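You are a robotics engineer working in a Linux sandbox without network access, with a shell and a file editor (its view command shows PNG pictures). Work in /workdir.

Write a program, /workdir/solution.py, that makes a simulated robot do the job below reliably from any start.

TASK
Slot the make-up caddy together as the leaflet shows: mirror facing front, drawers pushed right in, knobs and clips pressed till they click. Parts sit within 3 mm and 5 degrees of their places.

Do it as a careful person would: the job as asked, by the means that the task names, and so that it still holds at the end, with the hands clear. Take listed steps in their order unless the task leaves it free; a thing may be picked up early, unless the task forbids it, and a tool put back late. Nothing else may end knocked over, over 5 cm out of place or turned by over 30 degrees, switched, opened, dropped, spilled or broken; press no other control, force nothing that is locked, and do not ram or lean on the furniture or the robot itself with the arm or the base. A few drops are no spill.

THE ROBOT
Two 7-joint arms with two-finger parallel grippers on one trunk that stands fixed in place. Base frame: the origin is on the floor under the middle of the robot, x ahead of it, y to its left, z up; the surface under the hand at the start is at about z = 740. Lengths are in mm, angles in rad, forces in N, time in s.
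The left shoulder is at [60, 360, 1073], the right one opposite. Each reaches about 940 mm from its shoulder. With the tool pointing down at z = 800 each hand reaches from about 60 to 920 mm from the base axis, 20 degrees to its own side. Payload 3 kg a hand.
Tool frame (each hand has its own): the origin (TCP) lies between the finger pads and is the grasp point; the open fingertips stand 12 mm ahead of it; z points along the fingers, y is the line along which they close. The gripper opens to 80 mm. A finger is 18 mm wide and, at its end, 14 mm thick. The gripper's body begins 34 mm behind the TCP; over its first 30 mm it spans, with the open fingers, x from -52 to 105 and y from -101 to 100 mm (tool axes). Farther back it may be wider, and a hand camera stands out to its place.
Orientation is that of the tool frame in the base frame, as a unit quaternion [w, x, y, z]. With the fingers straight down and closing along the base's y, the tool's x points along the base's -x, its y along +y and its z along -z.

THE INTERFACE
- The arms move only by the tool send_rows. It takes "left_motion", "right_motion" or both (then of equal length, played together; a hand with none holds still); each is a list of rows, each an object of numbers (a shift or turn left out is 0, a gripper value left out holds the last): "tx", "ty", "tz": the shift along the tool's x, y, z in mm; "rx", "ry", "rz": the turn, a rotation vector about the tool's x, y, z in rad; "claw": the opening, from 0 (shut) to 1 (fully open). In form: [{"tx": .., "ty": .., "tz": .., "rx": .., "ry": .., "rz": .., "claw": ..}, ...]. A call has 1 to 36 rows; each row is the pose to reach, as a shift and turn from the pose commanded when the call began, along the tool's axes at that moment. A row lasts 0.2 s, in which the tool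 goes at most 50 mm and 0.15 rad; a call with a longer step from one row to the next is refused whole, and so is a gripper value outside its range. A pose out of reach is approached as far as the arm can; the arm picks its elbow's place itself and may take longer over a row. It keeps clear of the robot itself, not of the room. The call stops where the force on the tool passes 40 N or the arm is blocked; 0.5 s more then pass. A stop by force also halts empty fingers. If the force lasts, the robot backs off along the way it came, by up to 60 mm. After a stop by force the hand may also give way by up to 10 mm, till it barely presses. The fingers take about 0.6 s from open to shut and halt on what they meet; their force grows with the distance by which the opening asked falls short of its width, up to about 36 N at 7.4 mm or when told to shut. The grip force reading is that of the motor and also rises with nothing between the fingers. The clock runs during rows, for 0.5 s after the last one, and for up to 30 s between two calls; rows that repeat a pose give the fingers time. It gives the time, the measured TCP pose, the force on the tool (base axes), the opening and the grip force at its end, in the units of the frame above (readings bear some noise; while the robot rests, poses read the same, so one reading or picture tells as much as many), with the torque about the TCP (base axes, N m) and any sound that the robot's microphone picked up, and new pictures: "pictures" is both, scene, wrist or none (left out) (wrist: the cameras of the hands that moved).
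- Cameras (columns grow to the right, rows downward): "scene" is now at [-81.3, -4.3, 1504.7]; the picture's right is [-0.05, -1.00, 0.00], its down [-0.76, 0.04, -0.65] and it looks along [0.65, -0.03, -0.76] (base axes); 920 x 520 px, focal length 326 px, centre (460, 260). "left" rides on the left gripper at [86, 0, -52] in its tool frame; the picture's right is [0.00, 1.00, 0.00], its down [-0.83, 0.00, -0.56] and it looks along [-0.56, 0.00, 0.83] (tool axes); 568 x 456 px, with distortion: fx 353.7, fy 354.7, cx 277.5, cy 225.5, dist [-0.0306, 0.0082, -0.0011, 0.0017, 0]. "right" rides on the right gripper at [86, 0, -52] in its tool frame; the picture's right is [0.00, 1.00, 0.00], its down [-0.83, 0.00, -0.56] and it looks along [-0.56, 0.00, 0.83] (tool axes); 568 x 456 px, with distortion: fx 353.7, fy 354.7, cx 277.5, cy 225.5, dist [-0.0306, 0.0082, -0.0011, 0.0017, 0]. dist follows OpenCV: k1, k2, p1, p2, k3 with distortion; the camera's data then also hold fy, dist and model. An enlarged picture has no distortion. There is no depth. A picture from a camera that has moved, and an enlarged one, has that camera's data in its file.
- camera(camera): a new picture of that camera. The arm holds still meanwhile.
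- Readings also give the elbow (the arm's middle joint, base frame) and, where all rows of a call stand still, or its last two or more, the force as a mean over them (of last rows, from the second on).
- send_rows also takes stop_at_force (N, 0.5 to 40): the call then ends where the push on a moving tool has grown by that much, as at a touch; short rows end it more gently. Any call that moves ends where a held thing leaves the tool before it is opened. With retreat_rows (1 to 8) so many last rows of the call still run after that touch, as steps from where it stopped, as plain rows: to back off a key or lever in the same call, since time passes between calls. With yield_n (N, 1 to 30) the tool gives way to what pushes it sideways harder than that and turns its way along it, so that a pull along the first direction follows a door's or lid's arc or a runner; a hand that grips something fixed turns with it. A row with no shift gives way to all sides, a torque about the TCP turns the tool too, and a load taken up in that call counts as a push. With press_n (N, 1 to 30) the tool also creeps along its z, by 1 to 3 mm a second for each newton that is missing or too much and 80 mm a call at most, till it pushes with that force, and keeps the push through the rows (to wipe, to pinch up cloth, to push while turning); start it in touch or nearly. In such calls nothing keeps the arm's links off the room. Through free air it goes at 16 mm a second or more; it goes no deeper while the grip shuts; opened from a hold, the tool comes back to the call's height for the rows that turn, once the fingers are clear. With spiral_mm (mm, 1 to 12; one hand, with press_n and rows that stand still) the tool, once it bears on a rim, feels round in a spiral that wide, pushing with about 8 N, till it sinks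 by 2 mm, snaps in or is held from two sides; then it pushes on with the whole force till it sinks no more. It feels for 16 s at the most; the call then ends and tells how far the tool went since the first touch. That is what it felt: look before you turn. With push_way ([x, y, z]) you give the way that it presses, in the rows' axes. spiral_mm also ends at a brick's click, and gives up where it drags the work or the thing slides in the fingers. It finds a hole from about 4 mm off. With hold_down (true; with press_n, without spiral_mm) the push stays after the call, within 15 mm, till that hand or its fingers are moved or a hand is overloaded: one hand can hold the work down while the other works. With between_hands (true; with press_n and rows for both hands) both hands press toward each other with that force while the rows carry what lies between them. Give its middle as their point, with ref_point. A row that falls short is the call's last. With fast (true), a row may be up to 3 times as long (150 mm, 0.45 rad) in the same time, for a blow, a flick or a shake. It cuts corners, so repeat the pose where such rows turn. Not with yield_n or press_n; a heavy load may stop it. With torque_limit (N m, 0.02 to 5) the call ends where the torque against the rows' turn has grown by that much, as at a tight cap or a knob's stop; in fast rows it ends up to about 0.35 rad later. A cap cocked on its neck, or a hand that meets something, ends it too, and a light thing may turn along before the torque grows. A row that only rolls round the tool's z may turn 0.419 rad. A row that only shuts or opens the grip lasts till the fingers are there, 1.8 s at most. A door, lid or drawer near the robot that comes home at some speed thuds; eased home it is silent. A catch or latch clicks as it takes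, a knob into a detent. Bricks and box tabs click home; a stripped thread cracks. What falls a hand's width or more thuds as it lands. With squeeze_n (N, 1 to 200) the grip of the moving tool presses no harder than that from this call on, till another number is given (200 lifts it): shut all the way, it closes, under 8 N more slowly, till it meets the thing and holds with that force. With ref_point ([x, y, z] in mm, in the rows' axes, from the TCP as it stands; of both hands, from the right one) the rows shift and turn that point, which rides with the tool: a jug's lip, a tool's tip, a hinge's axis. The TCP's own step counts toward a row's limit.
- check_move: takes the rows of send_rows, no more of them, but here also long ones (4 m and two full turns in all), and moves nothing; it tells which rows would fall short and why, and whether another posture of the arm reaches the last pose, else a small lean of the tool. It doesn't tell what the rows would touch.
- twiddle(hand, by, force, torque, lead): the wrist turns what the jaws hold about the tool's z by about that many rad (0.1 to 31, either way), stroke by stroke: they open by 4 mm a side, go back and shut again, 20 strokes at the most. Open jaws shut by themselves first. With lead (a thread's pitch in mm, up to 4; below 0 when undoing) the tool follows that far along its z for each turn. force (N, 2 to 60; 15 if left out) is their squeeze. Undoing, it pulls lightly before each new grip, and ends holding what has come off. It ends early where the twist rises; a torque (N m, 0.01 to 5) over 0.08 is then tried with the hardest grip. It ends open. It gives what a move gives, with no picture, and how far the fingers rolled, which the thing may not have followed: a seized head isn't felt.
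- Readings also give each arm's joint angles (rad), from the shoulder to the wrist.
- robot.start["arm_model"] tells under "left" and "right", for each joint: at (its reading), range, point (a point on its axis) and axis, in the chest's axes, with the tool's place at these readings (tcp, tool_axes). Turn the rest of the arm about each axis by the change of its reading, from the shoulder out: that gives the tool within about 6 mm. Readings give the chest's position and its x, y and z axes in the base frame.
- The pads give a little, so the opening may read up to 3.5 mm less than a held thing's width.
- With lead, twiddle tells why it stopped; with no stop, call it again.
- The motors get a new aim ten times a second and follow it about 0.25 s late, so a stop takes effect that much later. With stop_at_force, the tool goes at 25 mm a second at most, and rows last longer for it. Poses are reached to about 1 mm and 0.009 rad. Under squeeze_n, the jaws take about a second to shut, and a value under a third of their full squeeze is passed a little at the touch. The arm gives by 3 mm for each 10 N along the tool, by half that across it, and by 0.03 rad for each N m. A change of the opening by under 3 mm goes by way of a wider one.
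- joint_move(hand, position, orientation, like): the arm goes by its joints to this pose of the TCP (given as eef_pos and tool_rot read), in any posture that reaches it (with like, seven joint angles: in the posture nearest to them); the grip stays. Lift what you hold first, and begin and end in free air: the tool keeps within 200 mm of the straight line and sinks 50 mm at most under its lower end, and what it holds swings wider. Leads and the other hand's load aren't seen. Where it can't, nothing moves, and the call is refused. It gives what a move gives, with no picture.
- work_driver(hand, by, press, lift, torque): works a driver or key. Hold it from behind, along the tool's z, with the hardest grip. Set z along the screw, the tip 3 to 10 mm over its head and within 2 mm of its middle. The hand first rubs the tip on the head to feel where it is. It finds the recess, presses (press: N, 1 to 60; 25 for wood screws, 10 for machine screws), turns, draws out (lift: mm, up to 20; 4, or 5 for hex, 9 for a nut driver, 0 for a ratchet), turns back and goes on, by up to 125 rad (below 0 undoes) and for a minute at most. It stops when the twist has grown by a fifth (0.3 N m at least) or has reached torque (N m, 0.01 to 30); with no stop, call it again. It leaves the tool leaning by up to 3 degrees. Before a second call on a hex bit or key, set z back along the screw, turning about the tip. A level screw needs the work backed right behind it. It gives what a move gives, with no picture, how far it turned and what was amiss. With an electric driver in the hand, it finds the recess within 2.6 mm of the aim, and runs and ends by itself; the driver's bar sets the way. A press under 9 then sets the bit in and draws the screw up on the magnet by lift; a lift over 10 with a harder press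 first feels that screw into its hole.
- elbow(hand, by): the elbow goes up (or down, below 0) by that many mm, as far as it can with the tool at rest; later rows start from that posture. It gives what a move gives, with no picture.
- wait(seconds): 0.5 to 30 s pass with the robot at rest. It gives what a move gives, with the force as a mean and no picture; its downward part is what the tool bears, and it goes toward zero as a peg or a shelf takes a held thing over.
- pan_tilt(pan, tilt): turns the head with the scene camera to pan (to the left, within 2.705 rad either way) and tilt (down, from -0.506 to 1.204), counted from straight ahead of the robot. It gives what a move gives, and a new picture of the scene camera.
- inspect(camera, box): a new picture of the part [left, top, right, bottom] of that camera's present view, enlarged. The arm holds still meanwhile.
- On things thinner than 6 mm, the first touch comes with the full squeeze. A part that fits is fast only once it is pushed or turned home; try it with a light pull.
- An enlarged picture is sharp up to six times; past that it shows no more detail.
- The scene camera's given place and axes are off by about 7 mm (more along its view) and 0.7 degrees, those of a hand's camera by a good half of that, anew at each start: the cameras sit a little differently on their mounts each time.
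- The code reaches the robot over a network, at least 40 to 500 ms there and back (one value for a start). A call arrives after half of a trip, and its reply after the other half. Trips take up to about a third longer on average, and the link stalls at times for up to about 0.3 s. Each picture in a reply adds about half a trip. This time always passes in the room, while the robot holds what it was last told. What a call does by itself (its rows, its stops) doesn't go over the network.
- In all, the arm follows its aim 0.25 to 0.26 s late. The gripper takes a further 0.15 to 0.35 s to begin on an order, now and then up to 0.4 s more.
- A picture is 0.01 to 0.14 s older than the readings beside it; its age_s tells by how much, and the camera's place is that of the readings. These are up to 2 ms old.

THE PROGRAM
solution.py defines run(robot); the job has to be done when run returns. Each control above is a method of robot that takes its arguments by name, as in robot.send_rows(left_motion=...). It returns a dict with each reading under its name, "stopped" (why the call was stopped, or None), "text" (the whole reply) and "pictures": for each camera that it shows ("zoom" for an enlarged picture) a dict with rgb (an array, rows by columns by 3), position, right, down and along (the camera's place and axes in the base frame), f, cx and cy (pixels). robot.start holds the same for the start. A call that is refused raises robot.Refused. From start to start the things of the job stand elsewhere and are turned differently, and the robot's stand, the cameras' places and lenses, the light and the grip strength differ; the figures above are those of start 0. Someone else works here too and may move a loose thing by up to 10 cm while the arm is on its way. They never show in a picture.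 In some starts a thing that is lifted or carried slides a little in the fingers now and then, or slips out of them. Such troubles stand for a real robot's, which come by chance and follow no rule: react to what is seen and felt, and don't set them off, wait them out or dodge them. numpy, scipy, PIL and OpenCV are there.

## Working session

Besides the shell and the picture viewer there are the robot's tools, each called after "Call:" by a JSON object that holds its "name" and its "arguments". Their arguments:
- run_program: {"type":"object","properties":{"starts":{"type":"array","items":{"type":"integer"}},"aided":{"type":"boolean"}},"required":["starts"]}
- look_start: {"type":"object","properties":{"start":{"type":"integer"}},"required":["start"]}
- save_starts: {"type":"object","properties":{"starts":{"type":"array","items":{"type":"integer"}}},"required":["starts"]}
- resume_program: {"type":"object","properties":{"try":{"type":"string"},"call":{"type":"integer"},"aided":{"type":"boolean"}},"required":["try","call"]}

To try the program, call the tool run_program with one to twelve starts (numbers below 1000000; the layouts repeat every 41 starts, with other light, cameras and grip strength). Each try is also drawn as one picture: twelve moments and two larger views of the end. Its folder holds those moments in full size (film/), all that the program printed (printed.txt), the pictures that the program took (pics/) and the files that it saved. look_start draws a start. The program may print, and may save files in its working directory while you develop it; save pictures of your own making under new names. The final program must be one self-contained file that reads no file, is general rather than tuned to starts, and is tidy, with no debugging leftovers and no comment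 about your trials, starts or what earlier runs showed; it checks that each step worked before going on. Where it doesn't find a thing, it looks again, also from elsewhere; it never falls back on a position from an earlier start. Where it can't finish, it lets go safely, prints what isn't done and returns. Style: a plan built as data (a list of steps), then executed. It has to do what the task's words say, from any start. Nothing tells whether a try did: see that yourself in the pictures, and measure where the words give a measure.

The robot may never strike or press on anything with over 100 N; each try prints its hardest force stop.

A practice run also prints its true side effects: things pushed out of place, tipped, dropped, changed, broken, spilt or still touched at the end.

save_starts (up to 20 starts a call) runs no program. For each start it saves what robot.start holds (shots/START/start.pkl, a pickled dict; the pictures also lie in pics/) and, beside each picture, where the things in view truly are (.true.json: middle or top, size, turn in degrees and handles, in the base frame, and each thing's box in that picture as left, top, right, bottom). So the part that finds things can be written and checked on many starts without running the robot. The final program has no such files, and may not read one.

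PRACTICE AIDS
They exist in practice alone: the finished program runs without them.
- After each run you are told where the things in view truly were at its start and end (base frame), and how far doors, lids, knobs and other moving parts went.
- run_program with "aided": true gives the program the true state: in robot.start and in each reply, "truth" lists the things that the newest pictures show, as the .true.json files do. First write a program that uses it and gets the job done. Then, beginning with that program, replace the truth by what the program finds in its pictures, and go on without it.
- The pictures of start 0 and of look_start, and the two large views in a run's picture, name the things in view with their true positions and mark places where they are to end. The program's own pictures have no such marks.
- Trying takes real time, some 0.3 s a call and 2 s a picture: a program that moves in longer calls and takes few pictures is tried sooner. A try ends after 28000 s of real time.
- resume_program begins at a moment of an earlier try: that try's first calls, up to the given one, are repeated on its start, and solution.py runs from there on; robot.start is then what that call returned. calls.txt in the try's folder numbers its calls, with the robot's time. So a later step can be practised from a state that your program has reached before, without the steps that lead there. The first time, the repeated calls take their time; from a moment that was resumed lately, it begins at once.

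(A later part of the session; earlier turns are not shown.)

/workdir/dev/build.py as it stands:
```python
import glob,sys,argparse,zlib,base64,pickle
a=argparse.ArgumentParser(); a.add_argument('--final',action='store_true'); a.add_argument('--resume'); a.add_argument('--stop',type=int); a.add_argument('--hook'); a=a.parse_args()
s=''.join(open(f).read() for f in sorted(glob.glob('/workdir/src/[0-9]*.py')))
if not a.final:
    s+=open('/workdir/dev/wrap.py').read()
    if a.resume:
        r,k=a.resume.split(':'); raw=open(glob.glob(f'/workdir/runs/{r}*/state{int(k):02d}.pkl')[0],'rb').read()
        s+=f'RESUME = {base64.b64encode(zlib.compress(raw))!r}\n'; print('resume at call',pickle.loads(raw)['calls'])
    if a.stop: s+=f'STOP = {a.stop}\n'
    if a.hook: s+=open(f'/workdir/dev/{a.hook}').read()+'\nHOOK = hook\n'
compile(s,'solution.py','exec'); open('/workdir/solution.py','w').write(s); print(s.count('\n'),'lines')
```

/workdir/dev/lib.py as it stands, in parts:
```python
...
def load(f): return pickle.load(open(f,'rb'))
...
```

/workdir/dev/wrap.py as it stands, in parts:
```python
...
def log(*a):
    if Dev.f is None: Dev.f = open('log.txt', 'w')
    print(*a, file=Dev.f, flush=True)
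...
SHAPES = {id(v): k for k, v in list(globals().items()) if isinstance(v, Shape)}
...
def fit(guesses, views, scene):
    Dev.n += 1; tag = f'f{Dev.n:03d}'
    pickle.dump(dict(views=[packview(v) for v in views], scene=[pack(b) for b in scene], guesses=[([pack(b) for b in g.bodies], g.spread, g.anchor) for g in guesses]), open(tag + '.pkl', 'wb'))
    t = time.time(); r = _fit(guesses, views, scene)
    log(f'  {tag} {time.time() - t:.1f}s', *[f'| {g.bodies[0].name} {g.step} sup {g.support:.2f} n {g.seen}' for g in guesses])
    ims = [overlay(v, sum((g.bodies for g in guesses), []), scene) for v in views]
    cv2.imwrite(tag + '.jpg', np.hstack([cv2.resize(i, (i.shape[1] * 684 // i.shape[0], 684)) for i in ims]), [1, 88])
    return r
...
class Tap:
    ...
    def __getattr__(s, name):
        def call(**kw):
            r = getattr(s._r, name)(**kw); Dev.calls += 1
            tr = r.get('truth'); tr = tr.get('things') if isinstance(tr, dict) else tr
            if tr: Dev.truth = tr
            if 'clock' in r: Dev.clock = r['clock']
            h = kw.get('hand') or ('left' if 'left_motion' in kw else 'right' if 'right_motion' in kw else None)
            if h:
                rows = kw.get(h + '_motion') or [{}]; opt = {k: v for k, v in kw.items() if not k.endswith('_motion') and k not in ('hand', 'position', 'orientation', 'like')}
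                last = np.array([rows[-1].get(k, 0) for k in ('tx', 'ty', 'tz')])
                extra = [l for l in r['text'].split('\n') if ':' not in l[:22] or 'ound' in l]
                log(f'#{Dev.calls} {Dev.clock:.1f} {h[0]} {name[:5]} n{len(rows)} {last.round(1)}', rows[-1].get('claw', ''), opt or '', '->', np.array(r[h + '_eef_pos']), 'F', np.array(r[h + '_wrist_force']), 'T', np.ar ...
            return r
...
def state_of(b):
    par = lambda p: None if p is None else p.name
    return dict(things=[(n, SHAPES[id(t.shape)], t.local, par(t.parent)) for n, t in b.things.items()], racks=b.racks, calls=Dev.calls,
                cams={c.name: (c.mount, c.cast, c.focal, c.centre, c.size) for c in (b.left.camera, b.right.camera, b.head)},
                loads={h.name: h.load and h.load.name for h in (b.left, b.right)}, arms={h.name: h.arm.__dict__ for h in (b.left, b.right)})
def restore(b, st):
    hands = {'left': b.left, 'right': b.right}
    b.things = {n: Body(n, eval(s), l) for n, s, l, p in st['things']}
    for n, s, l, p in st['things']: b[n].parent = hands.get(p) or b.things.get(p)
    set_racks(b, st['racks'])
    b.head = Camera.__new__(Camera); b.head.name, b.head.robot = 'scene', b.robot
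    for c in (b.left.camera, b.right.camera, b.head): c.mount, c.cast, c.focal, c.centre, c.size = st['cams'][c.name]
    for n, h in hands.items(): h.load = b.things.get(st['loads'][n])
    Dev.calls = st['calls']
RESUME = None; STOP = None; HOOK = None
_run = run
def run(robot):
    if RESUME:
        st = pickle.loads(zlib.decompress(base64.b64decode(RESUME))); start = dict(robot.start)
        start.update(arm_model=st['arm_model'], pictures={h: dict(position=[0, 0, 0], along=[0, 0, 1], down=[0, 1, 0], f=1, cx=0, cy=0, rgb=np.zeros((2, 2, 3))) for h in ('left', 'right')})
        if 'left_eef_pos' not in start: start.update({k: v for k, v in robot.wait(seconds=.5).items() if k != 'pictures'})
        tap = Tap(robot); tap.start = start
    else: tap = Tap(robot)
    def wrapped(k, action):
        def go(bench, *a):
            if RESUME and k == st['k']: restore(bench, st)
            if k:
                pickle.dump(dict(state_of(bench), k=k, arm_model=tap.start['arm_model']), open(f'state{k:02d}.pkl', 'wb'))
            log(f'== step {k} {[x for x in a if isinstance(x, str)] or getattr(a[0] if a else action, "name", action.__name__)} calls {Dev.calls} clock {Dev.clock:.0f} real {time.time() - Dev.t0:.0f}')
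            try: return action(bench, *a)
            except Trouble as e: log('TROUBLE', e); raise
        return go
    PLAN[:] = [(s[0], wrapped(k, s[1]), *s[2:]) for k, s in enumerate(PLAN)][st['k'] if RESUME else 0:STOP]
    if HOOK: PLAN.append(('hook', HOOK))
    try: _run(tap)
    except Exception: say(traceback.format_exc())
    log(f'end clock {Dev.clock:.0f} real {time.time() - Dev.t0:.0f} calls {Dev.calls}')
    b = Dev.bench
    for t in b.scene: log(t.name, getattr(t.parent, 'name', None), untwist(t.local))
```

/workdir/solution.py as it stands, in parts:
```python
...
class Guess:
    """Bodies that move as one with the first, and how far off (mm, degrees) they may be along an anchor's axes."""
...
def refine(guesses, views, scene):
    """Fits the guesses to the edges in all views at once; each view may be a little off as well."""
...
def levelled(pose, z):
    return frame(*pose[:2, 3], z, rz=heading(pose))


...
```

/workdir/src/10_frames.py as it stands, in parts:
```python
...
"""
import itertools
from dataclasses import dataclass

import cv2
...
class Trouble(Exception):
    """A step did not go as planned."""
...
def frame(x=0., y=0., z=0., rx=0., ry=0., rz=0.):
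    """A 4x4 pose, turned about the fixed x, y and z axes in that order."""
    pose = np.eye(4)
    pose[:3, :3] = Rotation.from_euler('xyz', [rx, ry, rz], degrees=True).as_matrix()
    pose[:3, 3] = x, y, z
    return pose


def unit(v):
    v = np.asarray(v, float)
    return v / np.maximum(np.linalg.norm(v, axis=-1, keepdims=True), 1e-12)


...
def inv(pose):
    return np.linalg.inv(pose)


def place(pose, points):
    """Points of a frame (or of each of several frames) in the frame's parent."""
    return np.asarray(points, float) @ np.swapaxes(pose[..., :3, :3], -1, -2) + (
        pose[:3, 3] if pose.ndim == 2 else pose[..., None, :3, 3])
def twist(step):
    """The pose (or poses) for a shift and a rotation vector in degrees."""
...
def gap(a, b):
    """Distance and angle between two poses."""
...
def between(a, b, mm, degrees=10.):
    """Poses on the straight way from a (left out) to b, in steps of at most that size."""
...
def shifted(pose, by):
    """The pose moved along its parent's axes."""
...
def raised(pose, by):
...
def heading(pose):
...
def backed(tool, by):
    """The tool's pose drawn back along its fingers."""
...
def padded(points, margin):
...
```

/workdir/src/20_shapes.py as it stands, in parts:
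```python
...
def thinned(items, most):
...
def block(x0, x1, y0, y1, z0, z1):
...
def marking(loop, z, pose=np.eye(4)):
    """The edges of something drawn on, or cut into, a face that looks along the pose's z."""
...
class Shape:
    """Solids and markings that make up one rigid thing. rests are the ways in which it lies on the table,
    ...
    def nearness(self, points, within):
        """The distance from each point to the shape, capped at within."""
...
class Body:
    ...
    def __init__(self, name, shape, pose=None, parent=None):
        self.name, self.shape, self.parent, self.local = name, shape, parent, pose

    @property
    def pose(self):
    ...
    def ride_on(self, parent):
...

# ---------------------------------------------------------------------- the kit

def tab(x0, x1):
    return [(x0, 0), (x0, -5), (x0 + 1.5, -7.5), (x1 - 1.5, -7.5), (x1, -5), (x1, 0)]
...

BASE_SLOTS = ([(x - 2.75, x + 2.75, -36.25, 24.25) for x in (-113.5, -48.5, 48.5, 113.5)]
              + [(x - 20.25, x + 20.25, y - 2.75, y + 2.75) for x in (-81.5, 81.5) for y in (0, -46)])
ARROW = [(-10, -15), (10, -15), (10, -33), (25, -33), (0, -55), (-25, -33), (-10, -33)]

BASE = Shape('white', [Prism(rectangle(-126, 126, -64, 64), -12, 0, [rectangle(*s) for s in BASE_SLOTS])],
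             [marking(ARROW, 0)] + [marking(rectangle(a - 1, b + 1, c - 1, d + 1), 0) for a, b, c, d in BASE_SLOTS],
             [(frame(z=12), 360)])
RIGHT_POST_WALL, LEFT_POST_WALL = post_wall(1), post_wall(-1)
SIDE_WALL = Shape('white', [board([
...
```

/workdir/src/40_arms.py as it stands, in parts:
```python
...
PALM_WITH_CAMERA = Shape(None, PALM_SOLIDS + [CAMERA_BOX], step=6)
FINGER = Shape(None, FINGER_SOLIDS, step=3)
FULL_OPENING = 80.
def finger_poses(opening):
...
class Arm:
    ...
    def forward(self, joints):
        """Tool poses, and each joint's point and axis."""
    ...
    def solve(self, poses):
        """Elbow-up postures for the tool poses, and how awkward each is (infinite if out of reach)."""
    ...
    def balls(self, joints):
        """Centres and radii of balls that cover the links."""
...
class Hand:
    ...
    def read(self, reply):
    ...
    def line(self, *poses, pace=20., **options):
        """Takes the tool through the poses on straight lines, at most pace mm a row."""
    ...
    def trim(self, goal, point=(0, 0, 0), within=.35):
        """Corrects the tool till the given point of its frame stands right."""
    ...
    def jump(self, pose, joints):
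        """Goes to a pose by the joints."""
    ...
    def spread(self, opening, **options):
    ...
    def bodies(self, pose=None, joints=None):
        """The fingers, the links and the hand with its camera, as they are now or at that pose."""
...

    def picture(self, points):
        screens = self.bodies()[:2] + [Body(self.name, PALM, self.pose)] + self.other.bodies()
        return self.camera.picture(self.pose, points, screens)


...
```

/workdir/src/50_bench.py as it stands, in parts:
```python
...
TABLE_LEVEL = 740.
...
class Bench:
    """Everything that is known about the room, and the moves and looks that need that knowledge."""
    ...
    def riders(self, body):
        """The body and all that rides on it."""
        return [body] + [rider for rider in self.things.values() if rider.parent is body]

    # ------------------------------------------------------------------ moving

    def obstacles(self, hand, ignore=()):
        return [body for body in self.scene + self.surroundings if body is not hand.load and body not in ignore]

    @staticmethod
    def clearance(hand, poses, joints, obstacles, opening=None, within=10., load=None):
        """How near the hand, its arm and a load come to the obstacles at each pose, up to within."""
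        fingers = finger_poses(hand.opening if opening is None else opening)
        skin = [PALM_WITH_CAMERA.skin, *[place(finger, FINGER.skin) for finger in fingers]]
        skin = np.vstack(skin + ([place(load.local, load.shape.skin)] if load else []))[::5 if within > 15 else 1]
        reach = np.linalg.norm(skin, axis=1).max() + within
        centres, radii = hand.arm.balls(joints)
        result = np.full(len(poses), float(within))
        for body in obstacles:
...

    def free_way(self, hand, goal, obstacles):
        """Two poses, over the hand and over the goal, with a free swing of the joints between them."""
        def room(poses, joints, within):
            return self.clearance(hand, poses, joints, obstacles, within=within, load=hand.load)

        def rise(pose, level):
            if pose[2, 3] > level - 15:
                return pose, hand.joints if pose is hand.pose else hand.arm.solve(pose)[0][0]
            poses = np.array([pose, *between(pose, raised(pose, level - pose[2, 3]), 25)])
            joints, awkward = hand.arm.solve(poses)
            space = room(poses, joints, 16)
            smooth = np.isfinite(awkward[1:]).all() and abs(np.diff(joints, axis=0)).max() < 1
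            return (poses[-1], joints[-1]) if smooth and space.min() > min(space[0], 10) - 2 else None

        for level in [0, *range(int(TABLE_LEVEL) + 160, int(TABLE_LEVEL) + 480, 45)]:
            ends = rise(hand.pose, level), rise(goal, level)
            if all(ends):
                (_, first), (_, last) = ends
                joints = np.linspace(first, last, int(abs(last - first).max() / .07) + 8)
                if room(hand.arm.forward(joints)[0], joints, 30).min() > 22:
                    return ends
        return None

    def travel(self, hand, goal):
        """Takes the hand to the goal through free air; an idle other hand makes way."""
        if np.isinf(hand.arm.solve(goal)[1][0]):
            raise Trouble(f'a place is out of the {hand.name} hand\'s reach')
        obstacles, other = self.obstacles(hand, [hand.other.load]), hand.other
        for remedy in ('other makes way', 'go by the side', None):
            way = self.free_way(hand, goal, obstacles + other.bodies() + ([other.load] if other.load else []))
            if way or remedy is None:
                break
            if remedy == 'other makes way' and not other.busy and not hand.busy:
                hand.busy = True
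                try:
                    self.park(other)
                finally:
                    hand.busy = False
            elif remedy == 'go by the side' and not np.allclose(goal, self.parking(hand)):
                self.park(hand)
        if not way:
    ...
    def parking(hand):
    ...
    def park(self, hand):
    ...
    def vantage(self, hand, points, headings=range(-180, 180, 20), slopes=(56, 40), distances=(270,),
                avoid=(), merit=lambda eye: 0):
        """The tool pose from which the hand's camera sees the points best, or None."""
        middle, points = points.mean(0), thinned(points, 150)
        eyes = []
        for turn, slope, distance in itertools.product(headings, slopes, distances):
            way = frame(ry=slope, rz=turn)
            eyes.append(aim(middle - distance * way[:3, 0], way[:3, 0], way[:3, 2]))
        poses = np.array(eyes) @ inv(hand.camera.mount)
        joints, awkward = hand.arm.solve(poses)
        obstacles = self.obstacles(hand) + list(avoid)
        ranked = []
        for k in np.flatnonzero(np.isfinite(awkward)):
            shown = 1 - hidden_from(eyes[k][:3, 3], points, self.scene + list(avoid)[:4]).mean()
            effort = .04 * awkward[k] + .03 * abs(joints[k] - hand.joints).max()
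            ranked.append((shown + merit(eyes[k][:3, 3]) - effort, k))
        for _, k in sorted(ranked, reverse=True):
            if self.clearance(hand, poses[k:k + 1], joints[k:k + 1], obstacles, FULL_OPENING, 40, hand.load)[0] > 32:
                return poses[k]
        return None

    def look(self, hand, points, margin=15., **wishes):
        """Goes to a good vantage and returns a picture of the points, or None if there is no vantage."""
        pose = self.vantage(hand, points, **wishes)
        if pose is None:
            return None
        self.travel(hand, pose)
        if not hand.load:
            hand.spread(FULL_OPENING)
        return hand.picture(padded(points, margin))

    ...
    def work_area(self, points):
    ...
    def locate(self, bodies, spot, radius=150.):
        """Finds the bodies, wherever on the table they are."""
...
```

```bash
cd /workdir; cat runs/011_start0/log.txt | cut -c1-220; cat runs/011_start0/calls.txt | head -30 | cut -c1-150; wc -l src/*.py
```

```text
== step 0 survey calls 0 clock 0 real 0
#1 1.2 l send_ n3 [  0.    0.  -35.4]   -> [ 580.1  189.  1070.6] F [0.6 0.4 0.4] T [-0.02  0.   -0.03] w 80.2  left joints allow a turn about the tool's z of: [3.84, -1.745]
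#2 3.7 l joint n1 [0 0 0]   -> [ 339.6  390.3 1140.2] F [0.5 1.  0.4] T [ 0.01  0.   -0.01] w 80.2  
#3 4.8 r send_ n2 [ 0.  0. -1.]   -> [ 570.  -288.6 1072.9] F [0.8 0.1 0.1] T [ 0.   -0.01 -0.04] w 80.0  right joints allow a turn about the tool's z of: [1.92, -3.665]
#4 7.2 r joint n1 [0 0 0]   -> [ 339.6 -389.7 1139.6] F [ 0.2 -0.3 -0.3] T [ 0.03  0.04 -0.03] w 80.0  
  f001 3.9s | wall rack [-2.63 -0.77  3.46 -0.8   0.01 -0.51] sup 0.84 n 3325
  f002 2.5s find base q 0.79 [ 479.94  -81.22  751.99    0.09   -0.07 -143.94]
#9 20.8 l joint n1 [0 0 0]   -> [416.1 -11.3 958.7] F [-0.5  0.5 -0.4] T [0.02 0.01 0.01] w 80.2  
  f003 0.3s | base [-6.56 15.54  3.25  0.17  0.21  0.63] sup 0.72 n 1326
#11 24.4 l joint n1 [0 0 0]   -> [488.4  25.5 898.1] F [ 0.4 -1.   0.2] T [ 0.01 -0.02 -0.02] w 80.2  
  f004 0.2s | base [ 2.6   3.37 -0.4  -0.03 -0.12 -0.1 ] sup 0.76 n 1294
#13 29.7 l joint n1 [0 0 0]   -> [344.7 -72.9 940.4] F [-0.3  0.3  1.1] T [ 0.   -0.03  0.  ] w 80.2  
  f005 0.2s | base [-1.73 -6.33 -0.41 -0.2   0.06  0.09] sup 0.78 n 1301
#15 32.5 l joint n1 [0 0 0]   -> [437.3 -57.4 977.2] F [ 0.1 -0.5 -0.8] T [ 0.01  0.02 -0.02] w 80.2  
  f006 0.2s | base [ 0.91  0.46  1.3   0.02 -0.07 -0.05] sup 0.69 n 1188
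#17 35.8 l joint n1 [0 0 0]   -> [398.3  16.2 883.3] F [ 0.   0.  -0.6] T [ 0.01 -0.03  0.04] w 80.2  
  f007 0.2s | base [-2.03  3.11 -1.41  0.15  0.11  0.02] sup 0.74 n 1256
#19 38.9 r joint n1 [0 0 0]   -> [ 424.7  -96.7 1079.8] F [ 0.8 -0.6 -0.2] T [0.01 0.01 0.  ] w 80.0  
#20 41.6 r send_ n10 [ -0.5  -0.3 169.3]   -> [425.  -96.6 910.7] F [-0.3 -0.3 -0.3] T [-0.01  0.02  0.01] w 80.0  right joints allow a turn about the tool's z of: [1.92, -3.491]
  f008 0.4s | base [ 5.73 -1.62 -4.04 -0.04 -0.35  0.2 ] sup 0.77 n 1170
TROUBLE there is no free way for the left hand
end clock 42 real 35 calls 21
wall rack None [582.37 159.1  740.     0.     0.    -0.51]
right post wall wall rack [ -0.  -63.   13.5  -0.    0.    0. ]
left post wall wall rack [ -0.  -21.   13.5  -0.    0.    0. ]
right side wall wall rack [ 0.  21.  13.5 -0.   0.   0. ]
left side wall wall rack [-0.  63.  13.5 -0.   0.   0. ]
pocket rack None [750.52 174.6  740.     0.     0.    -0.51]
right pocket front pocket rack [-45.  -48.   13.5  -0.   -0.  -90. ]
left pocket front pocket rack [-45.   48.   13.5  -0.    0.   90. ]
right divider pocket rack [ -0.  -48.   13.5  -0.   -0.  -90. ]
left divider pocket rack [-0.  48.  13.5 -0.   0.  90. ]
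mirror pocket rack [ 44.   0.   6.  -0.  -0. -90.]
back rack None [773.13 -92.61 740.     0.     0.    -0.51]
back board back rack [ 22.  -0.   6.  -0.  -0. -90.]
stand None [ 725.58 -376.2   740.      0.      0.     -0.51]
base None [ 478.82  -66.7   750.27    0.32   -0.05 -143.15]
1 1.2 s send_rows
2 3.7 s joint_move
3 4.8 s send_rows
4 7.2 s joint_move
5 8.5 s pan_tilt
6 10.2 s inspect
7 14.7 s inspect
8 15.3 s inspect
9 20.8 s joint_move
10 21.1 s inspect
11 24.4 s joint_move
12 24.7 s inspect
13 29.7 s joint_move
14 30.0 s inspect
15 32.5 s joint_move
16 32.8 s inspect
17 35.8 s joint_move
18 36.1 s inspect
19 38.9 s joint_move
20 41.6 s send_rows
21 41.9 s inspect
  102 src/10_frames.py
  338 src/20_shapes.py
  292 src/30_vision.py
  188 src/40_arms.py
  184 src/50_bench.py
  110 src/60_survey.py
   19 src/90_plan.py
 1233 total
```

View /workdir/runs/011_start0/f006.jpg

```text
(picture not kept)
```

```bash
cd /workdir/src && python - <<'E'
s=open('20_shapes.py').read()
a=s.index("BASE_SLOTS = "); b=s.index("RIGHT_POST_WALL, LEFT_POST_WALL =")
s=s[:a]+'''ARROW = [(-10, -15), (10, -15), (10, -33), (25, -33), (0, -55), (-25, -33), (-10, -33)]
BASE = Shape('white', [block(-126, 126, -64, 64, -12, 0)], [marking(ARROW, 0)], [(frame(z=12), 360)])
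'''+s[b:]
s=s.replace("self.name, self.shape, self.parent, self.local = name, shape, parent, pose\n","self.name, self.shape, self.parent, self.local = name, shape, parent, pose\n        self.home = np.eye(4)       # where it belongs in the caddy's frame\n")
s=s.replace('''

# ---------------------------------------------------------------------- the kit''','''

def room_for(points, poses, obstacles, within):
    """How near the points, carried to each of the poses, come to the obstacles, up to within."""
    reach = np.linalg.norm(points, axis=1).max() + within
    result = np.full(len(poses), float(within))
    for body in obstacles:
        local = inv(body.pose) @ poses
        near = np.flatnonzero(body.shape.nearness(local[:, :3, 3], reach) < reach)
        if len(near):
            found = body.shape.nearness(place(local[near], points).reshape(-1, 3), within)
            result[near] = np.minimum(result[near], found.reshape(len(near), -1).min(1))
    return result


# ---------------------------------------------------------------------- the kit''')
open('20_shapes.py','w').write(s)

s=open('50_bench.py').read()
a=s.index("    @staticmethod\n    def clearance"); b=s.index("    def free_way")
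s=s[:a]+s[b:]
a=s.index("    def free_way"); b=s.index("    @staticmethod\n    def parking")
s=s[:a]+'''    def free_way(self, hand, goal, obstacles):
        """Two postures, over the hand and over the goal, with a free swing of the joints between them."""
        def rise(pose, level):
            if pose[2, 3] > level - 15:
                return pose, hand.joints if pose is hand.pose else hand.arm.solve(pose)[0][0]
            poses = np.array([pose, *between(pose, raised(pose, level - pose[2, 3]), 25)])
            joints, awkward = hand.arm.solve(poses)
            space = hand.clearance(poses, joints, obstacles, 16)
            smooth = np.isfinite(awkward[1:]).all() and abs(np.diff(joints, axis=0)).max() < 1
            return (poses[-1], joints[-1]) if smooth and space.min() > min(space[0], 10) - 2 else None

        for wanted, level in itertools.product((24, 10), [0, *np.arange(160, 480, 45) + TABLE_LEVEL]):
            ends = rise(hand.pose, level), rise(goal, level)
            if all(ends):
                (_, first), (_, last) = ends
                joints = np.linspace(first, last, int(abs(last - first).max() / .07) + 8)
                space = hand.clearance(hand.arm.forward(joints)[0], joints, obstacles, 30)
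                if space.min() > max(wanted, min(space[0], space[-1], 24) - 3):
                    return ends
        return None

    def travel(self, hand, goal):
        """Takes the hand to the goal through free air; an idle other hand makes way."""
        other = hand.other
        joints, awkward = hand.arm.solve(goal)
        if np.isinf(awkward[0]):
            raise Trouble(f'a place is out of the {hand.name} hand\\'s reach')

        def plan():
            return self.free_way(hand, goal, self.obstacles(hand) + other.bodies())

        crowded = hand.clearance(goal[None], joints, other.bodies(), 70)[0] < 70
        way = None if crowded and not other.busy else plan()
        if not way and not other.busy:
            with hand.reserved():
                self.park(other)
            way = plan()
        if not way and not np.allclose(goal, self.parking(hand)):
            self.park(hand)
            way = plan()
        if not way:
            raise Trouble(f'there is no free way for the {hand.name} hand')
        (top, _), (over_goal, joints) = way
        arrived = top is hand.pose or hand.line(top)
        if arrived:
            hand.jump(over_goal, joints)
        if not (arrived and (over_goal is goal or hand.line(goal))):
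            raise Trouble(f'the {hand.name} hand met something on its way')

'''+s[b:]
s=s.replace("if self.clearance(hand, poses[k:k + 1], joints[k:k + 1], obstacles, FULL_OPENING, 40, hand.load)[0] > 32:","if hand.clearance(poses[k:k + 1], joints[k:k + 1], obstacles, 40, FULL_OPENING)[0] > 32:")
s=s.replace("if not hand.load:\n            hand.spread(FULL_OPENING)","if not hand.load:\n            hand.spread(FULL_OPENING)")
open('50_bench.py','w').write(s)

s=open('40_arms.py').read()
s=s.replace('''    def picture(self, points):
        screens''','''    def clearance(self, poses, joints, obstacles, within=10., opening=None):
        """How near the hand, its load and its arm come to the obstacles at each pose, up to within."""
        fingers = finger_poses(self.opening if opening is None else opening)
        skin = [PALM_WITH_CAMERA.skin, *[place(finger, FINGER.skin) for finger in fingers]]
        if self.load:
            skin.append(place(self.load.local, self.load.shape.skin))
        result = room_for(np.vstack(skin)[::5 if within > 15 else 1], poses, obstacles, within)
        centres, radii = self.arm.balls(joints)
        for body in obstacles:
            found = body.shape.nearness(place(inv(body.pose), centres.reshape(-1, 3)), within + radii.max())
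            result = np.minimum(result, (found.reshape(len(poses), -1) - radii).min(1))
        return result

    @contextmanager
    def reserved(self):
        """Meanwhile the hand is not sent out of the other's way."""
        before, self.busy = self.busy, True
        try:
            yield
        finally:
            self.busy = before

    def picture(self, points):
        screens''')
open('40_arms.py','w').write(s)
s=open('10_frames.py').read()
s=s.replace("import itertools\n","import itertools\nfrom contextlib import contextmanager\n")
open('10_frames.py','w').write(s)
E
cat > 70_skills.py <<'E'


# ---------------------------------------------------------------------- taking a part

@dataclass
class Grasp:
    pose: np.ndarray        # of the tool, in the part's frame
    width: float = 5.
    cost: float = 0.
    spare: float = 12.      # how much wider the fingers are when they come and go
    lean: float = 0.        # how far a board tips in its rack as the fingers shut

    @property
    def opening(self):
        return self.width + self.spare


@dataclass
class Job:
    """How one part gets to its place."""
    part: str
    hand: str
    home: np.ndarray        # in the caddy's frame
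    approach: list          # offsets (x, y, z and turns) from home; the last is where the part is lined up
    grasps: list
    entry: tuple = ()       # offsets between there and the place where it is let go
    let_go: tuple = (0, 0, 0)
    mates: tuple = ()       # the parts it has to meet, if not just the base
    force: float = 8.

    def pose(self, offset):
        """The part's pose in the caddy's frame at that offset."""
        return frame(*(self.home[:3, 3] + offset[:3]), *offset[3:]) @ frame(*-self.home[:3, 3]) @ self.home


def leaning(part, grasp):
    """The part's pose once the grasp has tipped it about its foot."""
    foot = part.shape.low[2] + 8
    return part.pose @ frame(z=foot, rx=grasp.lean) @ frame(z=-foot)


def rate_grasps(bench, hand, part, grasps, later):
    """The grasp that leaves most room and suits the arm best, both where the part is and at its later poses."""
    taking = np.array([[backed(leaning(part, g) @ g.pose, d) for d in (45, 20, 0)] for g in grasps])
    using = np.array([[pose @ g.pose for pose in later] + [backed(later[-1] @ g.pose, 30)] for g in grasps])
    poses = np.concatenate([taking, using], 1)
    joints, awkward = (result.reshape(*poses.shape[:2], -1) for result in hand.arm.solve(poses))
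    wraps = np.maximum(abs(np.diff(joints[:, :3, 6])).max(1), abs(np.diff(joints[:, 3:, 6])).max(1)) > 2
    bounds = -np.array([g.cost for g in grasps]) - .8 * awkward.max((1, 2)) - np.where(wraps, np.inf, 0)
    obstacles = bench.obstacles(hand, [part])
    best = -np.inf, None
    for k in np.argsort(-bounds):
        if bounds[k] <= best[0]:
            break
        grasp = grasps[k]
        room = hand.clearance(poses[k], joints[k], obstacles, 5, grasp.opening).min()
        if room > .7:
            best = max(best, (bounds[k] - (5 - room) ** 2 / 3, grasp), key=lambda rated: rated[0])
    return best[1]


def recheck(bench, part, views):
    """Fits a part that stands in a rack or on the table to new pictures, and tells whether it is still there."""
    if part.parent:
        fit([Guess(bench.riders(part.parent), (2, 2, .7, .1, .1, .3))], views, bench.scene)
        guess = Guess([part], (1, .6, .4, 1, .3, .4), part.pose)
    else:
        guess = Guess([part], (3, 3, 1, 2, 2, 3))
    return fit([guess], views, bench.scene) > .55


def take(bench, hand, part, grasps, later):
    """Grips the part in a way that also suits its later poses, and lifts it clear."""
    for _ in range(4):
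        grasp = rate_grasps(bench, hand, part, grasps, later)
        if not grasp:
            raise Trouble(f'there is no room to grip the {part.name}')
        before = part.pose
        bench.travel(hand, backed(leaning(part, grasp) @ grasp.pose, 70))
        hand.spread(max(grasp.opening, 50))
        if not recheck(bench, part, [hand.picture(padded(part.points, 15))]):
            bench.locate([part], part.middle)
            continue
        if gap(before, part.pose)[0] > 6:
            continue
        goal = leaning(part, grasp) @ grasp.pose
        hand.spread(grasp.opening)
        hand.line(backed(goal, 22))
        hand.trim(backed(goal, 22), within=.7)
        if hand.line(goal, pace=4, stop_at_force=8):
            hand.trim(goal, within=.6)
            hand.spread(0)
            if abs(hand.opening + .5 - grasp.width) < 2:
                part.pose = leaning(part, grasp)
                part.ride_on(hand)
                hand.load, hand.grasp = part, grasp
                part.local = frame(y=-(inv(grasp.pose)[1, 3] - part.local[1, 3]) * 0) @ part.local
                hand.line(shifted(hand.pose, 28 * leaning_up(part, grasp)), pace=4, stop_at_force=15)
                return
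            hand.spread(grasp.opening)
        hand.line(backed(goal, 60), pace=8)
    raise Trouble(f'the {part.name} could not be gripped')


def leaning_up(part, grasp):
    return part.pose[:3, 2] if grasp.lean else np.array([0, 0, 1.])


# ---------------------------------------------------------------------- setting a part in

IN_HAND = np.array([2, .3, 2, .4, 2, .4])       # how a part may be off between the pads, along the tool's axes
ON_TABLE = np.array([1.5, 1.5, .4, .05, .05, .6])
IN_PLACE = np.array([.5, .5, .4, .7, .7, .3])


def sight(bench, hand, job, views):
    """Fits the held part and the caddy to the views. Returns the frame that the part has to be brought to."""
    part, base = hand.load, bench['base']
    mates = [bench[name] for name in job.mates]
    caddy = bench.riders(base)
    held, whole = Guess([part], IN_HAND, hand.pose), Guess(caddy, ON_TABLE)
    fit([held, whole], views, bench.scene)
    if held.support < .55 or whole.support < .55:
        held, whole = Guess([part], IN_HAND * [3, 1, 3, 1, 3, 1], hand.pose), Guess(caddy, ON_TABLE * [6, 6, 1, 1, 1, 6])
        fit([held, whole], views, bench.scene)
    if held.support < .45:
        raise Trouble(f'the {part.name} is not seen in the hand')
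    if whole.support < .45:
        raise Trouble('the caddy is not where it was')
    if not mates or len(views) < 2:
        return base.pose
    refine([Guess([part], IN_HAND / 2, hand.pose), Guess([b for b in caddy if b not in mates], ON_TABLE / 2)]
           + [Guess([mate], IN_PLACE, base.pose @ frame(*mate.home[:3, 3])) for mate in mates], views, bench.scene)
    offsets = []
    for mate in mates:
        nearest = mate.shape.skin[part.shape.nearness(place(inv(part.pose) @ mate.pose, mate.shape.skin), 50).argmin()]
        offsets.append(place(mate.pose, nearest) - place(base.pose @ mate.home, nearest))
    return shifted(base.pose, np.mean(offsets, 0))


def post_observer(bench, hand, points, poses):
    """Brings the other hand's camera to where it sees the points across this hand's line of sight."""
    joints = hand.arm.solve(np.array(poses))[0]
    avoid = [body for pose, posture in zip(poses, joints) for body in hand.bodies(pose, posture)]
    middle = points.mean(0)
    own = unit((hand.pose @ hand.camera.mount)[:3, 3] - middle)

    def across(eye):
        return .8 * np.linalg.norm(np.cross(unit(eye - middle), own)) + .3 * abs(unit(eye - middle) @ hand.pose[:3, 1])

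    pose = bench.vantage(hand.other, points, slopes=(22, 35, 48), distances=(290, 380), avoid=avoid, merit=across)
    if pose is None:
        raise Trouble('there is no place to watch from')
    if gap(pose, hand.other.pose)[0] > 5:
        bench.travel(hand.other, pose)
    hand.other.spread(FULL_OPENING)


def both_views(bench, hand, part):
    points = padded(np.vstack([part.points, bench['base'].points]), 8)
    return [hand.picture(points), hand.other.picture(points)]


def set_in(bench, hand, job):
    """Brings the held part home, and keeps hold of it."""
    part, target = hand.load, bench['base'].pose

    def tool(offset):
        return target @ job.pose(offset) @ inv(part.local)

    bench.travel(hand, tool(job.approach[0]))
    target = sight(bench, hand, job, [hand.picture(padded(np.vstack([part.points, bench['base'].points]), 8))])
    hand.line(tool(job.approach[0]))
    hand.line(*map(tool, job.approach[1:]), pace=5, stop_at_force=6)
    home = place(target @ job.home, thinned(part.shape.skin, 200))
    post_observer(bench, hand, np.vstack([thinned(part.points, 200), home]),
                  [tool(job.approach[-1]), tool(job.let_go), backed(tool(job.let_go), 70)])
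    last = job.entry[-1] if job.entry else job.approach[-1]
    inward = unit(np.subtract(job.let_go[:3], last[:3]))
    for _ in range(4):
        target = sight(bench, hand, job, both_views(bench, hand, part))
        hand.trim(tool(job.approach[-1]), place(part.local, (0, 0, part.shape.low[2])))
        beyond = (*(job.let_go[:3] + inward * (0 if any(job.let_go) else 1.5)), *job.let_go[3:])
        hand.line(*map(tool, job.entry), tool(beyond), pace=2, stop_at_force=job.force)
        short = (tool(job.let_go) - hand.pose)[:3, 3] @ target[:3, :3] @ inward
        if short < 1.5:
            return
        hand.line(tool(job.approach[-1]), pace=4)
    raise Trouble(f'the {part.name} does not go in')


def let_go(bench, hand):
    part, hand.load = hand.load, None
    hand.spread(hand.grasp.opening)
    part.ride_on(bench['base'])
    hand.line(backed(hand.pose, 25), pace=5)
    hand.line(backed(hand.pose, 45))


def misplacement(bench, hand, part):
    """How far (mm, degrees) a part in the caddy is from its home, by new pictures."""
    base = bench['base']
    part.local = part.home
    rest = [body for body in bench.riders(base) if body is not part]
    views = both_views(bench, hand, part)
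    fit([Guess(rest + [part], ON_TABLE)], views, bench.scene)
    guess = Guess([part], (1.5, 1.5, 2, 1.5, 1.5, 1.5))
    fit([guess, Guess(rest, ON_TABLE / 3)], views, bench.scene)
    middle = frame(*part.shape.middle)
    return gap(part.home @ middle, part.local @ middle) if guess.support > .5 else (np.inf, np.inf)


def mount(bench, job, then=None):
    """Fetches a part, sets it in and checks it."""
    hand, part = getattr(bench, job.hand), bench[job.part]
    part.home = job.home
    later = [bench['base'].pose @ job.pose(offset) for offset in (*job.approach, *job.entry, job.let_go)]
    take(bench, hand, part, job.grasps, later)
    with hand.reserved():
        set_in(bench, hand, job)
        if then:
            then(bench, hand)
        let_go(bench, hand)
    distance, angle = misplacement(bench, hand, part)
    print(f'{part.name}: {distance:.1f} mm and {angle:.1f} degrees from its place')
    if distance > 2.5 or angle > 4:
        raise Trouble(f'the {part.name} does not sit right')


# ---------------------------------------------------------------------- turning the caddy

WORK_SPOT = np.array([450., -20.])      # where both hands get at the caddy well, its front to the right


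def choose_site(bench):
    """The free place nearest to the work spot, with room for the drawers in front of it."""
    base = bench['base']
    sites = twist([(x, y, base.pose[2, 3], 0, 0, 0) for x in range(380, 520, 10) for y in range(-200, 100, 10)])
    others = [body for body in bench.scene if body not in bench.riders(base)]
    lane = np.array([(x, y, 2) for x in range(-50, 51, 10) for y in range(-180, -64, 10)])
    outline = BASE.skin[BASE.skin[:, 2] == -4]
    cost = (np.linalg.norm(sites[:, :2, 3] - WORK_SPOT, axis=1) + 8 * (25 - room_for(outline, sites, others, 25))
            + .5 * (20 - room_for(lane, sites, others, 20))
            + 2 * (70 - room_for(outline, sites, [bench['cup']], 70)))
    return sites[cost.argmin()]


def sliding_way(bench, hand, site):
    """Poses of the base on a free way over the table to the site, which the hand can follow."""
    base, dice = bench['base'], np.random.default_rng(0)
    others = [body for body in bench.scene if body not in bench.riders(base) and body is not hand.load]
    outline, grip = BASE.skin[BASE.skin[:, 2] == -4], inv(base.pose) @ hand.pose
    start = np.r_[base.pose[:2, 3], heading(base.pose)]
    ways = []
    for count in range(500):
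        turn = -start[2] - (count % 2) * np.sign(-start[2]) * 360
        end = np.r_[site[:2, 3], start[2] + turn]
        stops = [start + f * (end - start) + np.r_[dice.normal(size=2) * count / 6, 0] + f * 0
                 for f in np.sort(dice.choice([0, dice.random(), 1], 2))]
        corners = np.array([start, *stops, end])
        lengths = np.linalg.norm(np.diff(corners, axis=0) * [1, 1, 2.4], axis=1)
        steps = np.vstack([np.linspace(a, b, int(n / 12) + 2)[1:] for a, b, n in zip(corners, corners[1:], lengths)])
        poses = twist(np.c_[steps[:, :2], np.tile([site[2, 3], 0, 0], (len(steps), 1)), steps[:, 2]])
        room = room_for(outline, np.array([base.pose, *poses]), others, 25)
        wanted = np.minimum(room[0] + 3 * np.arange(len(room)), min(room[-1], 20))
        if bench.work_area(poses[:, :3, 3] - [110, 0, 0]).all():
            ways.append((lengths.sum() + 150 * np.maximum(wanted - room, 0).max(), poses))
    for _, poses in sorted(ways, key=lambda way: way[0])[:200]:
        joints, awkward = hand.arm.solve(poses @ grip)
        if np.isfinite(awkward).all() and abs(np.diff(np.r_[hand.joints[6], joints[:, 6]])).max() < 1:
            return poses
    raise Trouble('there is no way to slide the base')


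def slide_base(bench, hand):
    """Slides the base to its site by the wall that the hand holds in it."""
    base = bench['base']
    bench.park(hand.other)
    grip = inv(base.pose) @ hand.pose
    hand.line(*(sliding_way(bench, hand, choose_site(bench)) @ grip), pace=6, stop_at_force=15)
    base.pose = levelled(hand.pose @ inv(grip), base.pose[2, 3])
    post_observer(bench, hand, base.points, [hand.pose, backed(hand.pose, 70)])
E
cat > 90_plan.py <<'E'


# ---------------------------------------------------------------------- the plan

def pinches(spots, tilts, leans=(0,), width=5.):
    """Grasps on the faces of an upright board at each (x, z), tilted in its plane; earlier ones are preferred."""
    return [Grasp(frame(x, 0, z, ry=tilt) @ frame(ry=180, rz=spin), width, .15 * (i + j) + .3 * abs(lean), lean=lean)
            for i, (x, z) in enumerate(spots) for j, tilt in enumerate(tilts) for spin in (0, 180) for lean in leans]


def wall(name, x, grasps):
    return Job(name, 'left', frame(x, rz=90), [(0, 0, 110), (0, 0, 12)], grasps)


POST_GRASPS = pinches([(20, 150)], (0, 10, -10))
SIDE_GRASPS = pinches([(32, 73), (20, 68)], (0, 10, 20, 30, 40))

PLAN = [
    ('find the parts', survey),
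    ('right post wall', mount, wall('right post wall', 48.5, POST_GRASPS), slide_base),
    ('left post wall', mount, wall('left post wall', -48.5, POST_GRASPS)),
    ('right side wall', mount, wall('right side wall', 113.5, SIDE_GRASPS)),
    ('left side wall', mount, wall('left side wall', -113.5, SIDE_GRASPS)),
]


def run(robot):
    bench = Bench(robot)
    for index, (_, action, *arguments) in enumerate(PLAN):
        try:
            action(bench, *arguments)
        except Trouble as trouble:
            print(f'Stopped: {trouble}.')
            print('Not done: ' + '; '.join(step[0] for step in PLAN[index:]) + '.')
            return
    print('The caddy is assembled.')
E
python - <<'E'
s=open('/workdir/src/70_skills.py').read()
s=s.replace("                part.local = frame(y=-(inv(grasp.pose)[1, 3] - part.local[1, 3]) * 0) @ part.local\n","")
s=s.replace("part.pose = leaning(part, grasp)\n                part.ride_on(hand)\n","part.parent, part.local = hand, inv(grasp.pose)\n")
s=s.replace(" + f * 0\n","\n")
open('/workdir/src/70_skills.py','w').write(s)
s=open('/workdir/dev/wrap.py').read()
s=s.replace("""                extra = [l for l in r['text'].split('\\n') if ':' not in l[:22] or 'ound' in l]""","""                extra = [l for l in r['text'].split('\\n') if (':' not in l[:22] or 'ound' in l) and 'joints allow' not in l]""")
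s=s.replace("""things=[(n, SHAPES[id(t.shape)], t.local, par(t.parent)) for n, t in b.things.items()],""","""things=[(n, SHAPES[id(t.shape)], t.local, par(t.parent)) for n, t in b.things.items()], homes={n: t.home for n, t in b.things.items()},""")
s=s.replace("""b[n].parent = hands.get(p) or b.things.get(p)""","""b[n].parent = hands.get(p) or b.things.get(p); b[n].home = st['homes'][n]""")
s=s.replace("""log(f'== step {k} {[x for x in a if isinstance(x, str)] or getattr(a[0] if a else action, "name", action.__name__)} calls""","""log(f'== step {k} {label} calls""").replace("def wrapped(k, action):","def wrapped(k, label, action):").replace("wrapped(k, s[1])","wrapped(k, s[0], s[1])")
s=s.replace("RESUME = None;","""_rate = rate_grasps
def rate_grasps(bench, hand, part, *a):
    t = time.time(); g = _rate(bench, hand, part, *a); log(f'  grasp {time.time() - t:.1f}s', part.name, g and (g.pose[:3, 3], 'z', g.pose[:3, 2], 'x', g.pose[:3, 0], g.cost, g.lean)); return g
RESUME = None;""")
open('/workdir/dev/wrap.py','w').write(s)
E
cd /workdir; python dev/build.py
```

```text
1650 lines
```

Call:
{"name": "run_program", "arguments": {"starts": [0], "aided": true}}

```text
start 0: the program ran to its end; ended at 147 s after 69 calls; force stops 0; side effects: kit post right is still touched; picture: runs/012_start0/film.png
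truly, at the start (base frame, mm): caddy base middle [478.0, -66.0, 746.0], turned -143.0 degrees; sloping side wall middle [578.0, 238.0, 792.0], turned -90.0 degrees; left post wall middle [578.0, 151.0, 830.0], turned -90.0 degrees; sloping side wall middle [578.0, 196.0, 792.0], turned -90.0 degrees; right post wall middle [578.0, 115.0, 830.0], turned -90.0 degrees; pocket front middle [701.0, 240.0, 772.0], turned 90.0 degrees; pocket divider middle [746.0, 240.0, 782.0], turned 90.0 degrees; pocket front middle [701.0, 144.0, 772.0], turned -90.0 degrees; pocket divider middle [746.0, 144.0, 782.0], turned -90.0 degrees; arched mirror middle [790.0, 192.0, 783.0], turned -90.0 degrees; long back board middle [793.0, -75.0, 788.0], turned -90.0 degrees; drawer shelf middle [726.0, -290.0, 758.0], turned -90.0 degrees; window board middle [724.0, -427.0, 758.0], turned -90.0 degrees; small drawer middle [583.0, -301.0, 759.0], turned -99.0 degrees; small drawer middle [555.0, -442.0, 759.0], turned -67.0 degrees; brush cup middle [702.0, 384.0, 790.0], turned 4.0 degrees
truly, at the end (base frame, mm): caddy base middle [478.0, -66.0, 746.0], turned -143.0 degrees; sloping side wall middle [578.0, 238.0, 792.0], turned -90.0 degrees; left post wall middle [578.0, 151.0, 830.0], turned -90.0 degrees; sloping side wall middle [578.0, 196.0, 792.0], turned -90.0 degrees; right post wall middle [440.0, -93.0, 828.0], turned -143.0 degrees; pocket front middle [701.0, 240.0, 772.0], turned 90.0 degrees; pocket divider middle [746.0, 240.0, 782.0], turned 90.0 degrees; pocket front middle [701.0, 144.0, 772.0], turned -90.0 degrees; pocket divider middle [746.0, 144.0, 782.0], turned -90.0 degrees; arched mirror middle [790.0, 192.0, 783.0], turned -90.0 degrees; long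 back board middle [793.0, -75.0, 788.0], turned -90.0 degrees; drawer shelf middle [726.0, -290.0, 758.0], turned -90.0 degrees; window board middle [724.0, -427.0, 758.0], turned -90.0 degrees; small drawer middle [583.0, -301.0, 759.0], turned -99.0 degrees; small drawer middle [555.0, -442.0, 759.0], turned -67.0 degrees; brush cup middle [702.0, 384.0, 790.0], turned 4.0 degrees
Stopped: there is no way to slide the base.
Not done: right post wall; left post wall; right side wall; left side wall.
```

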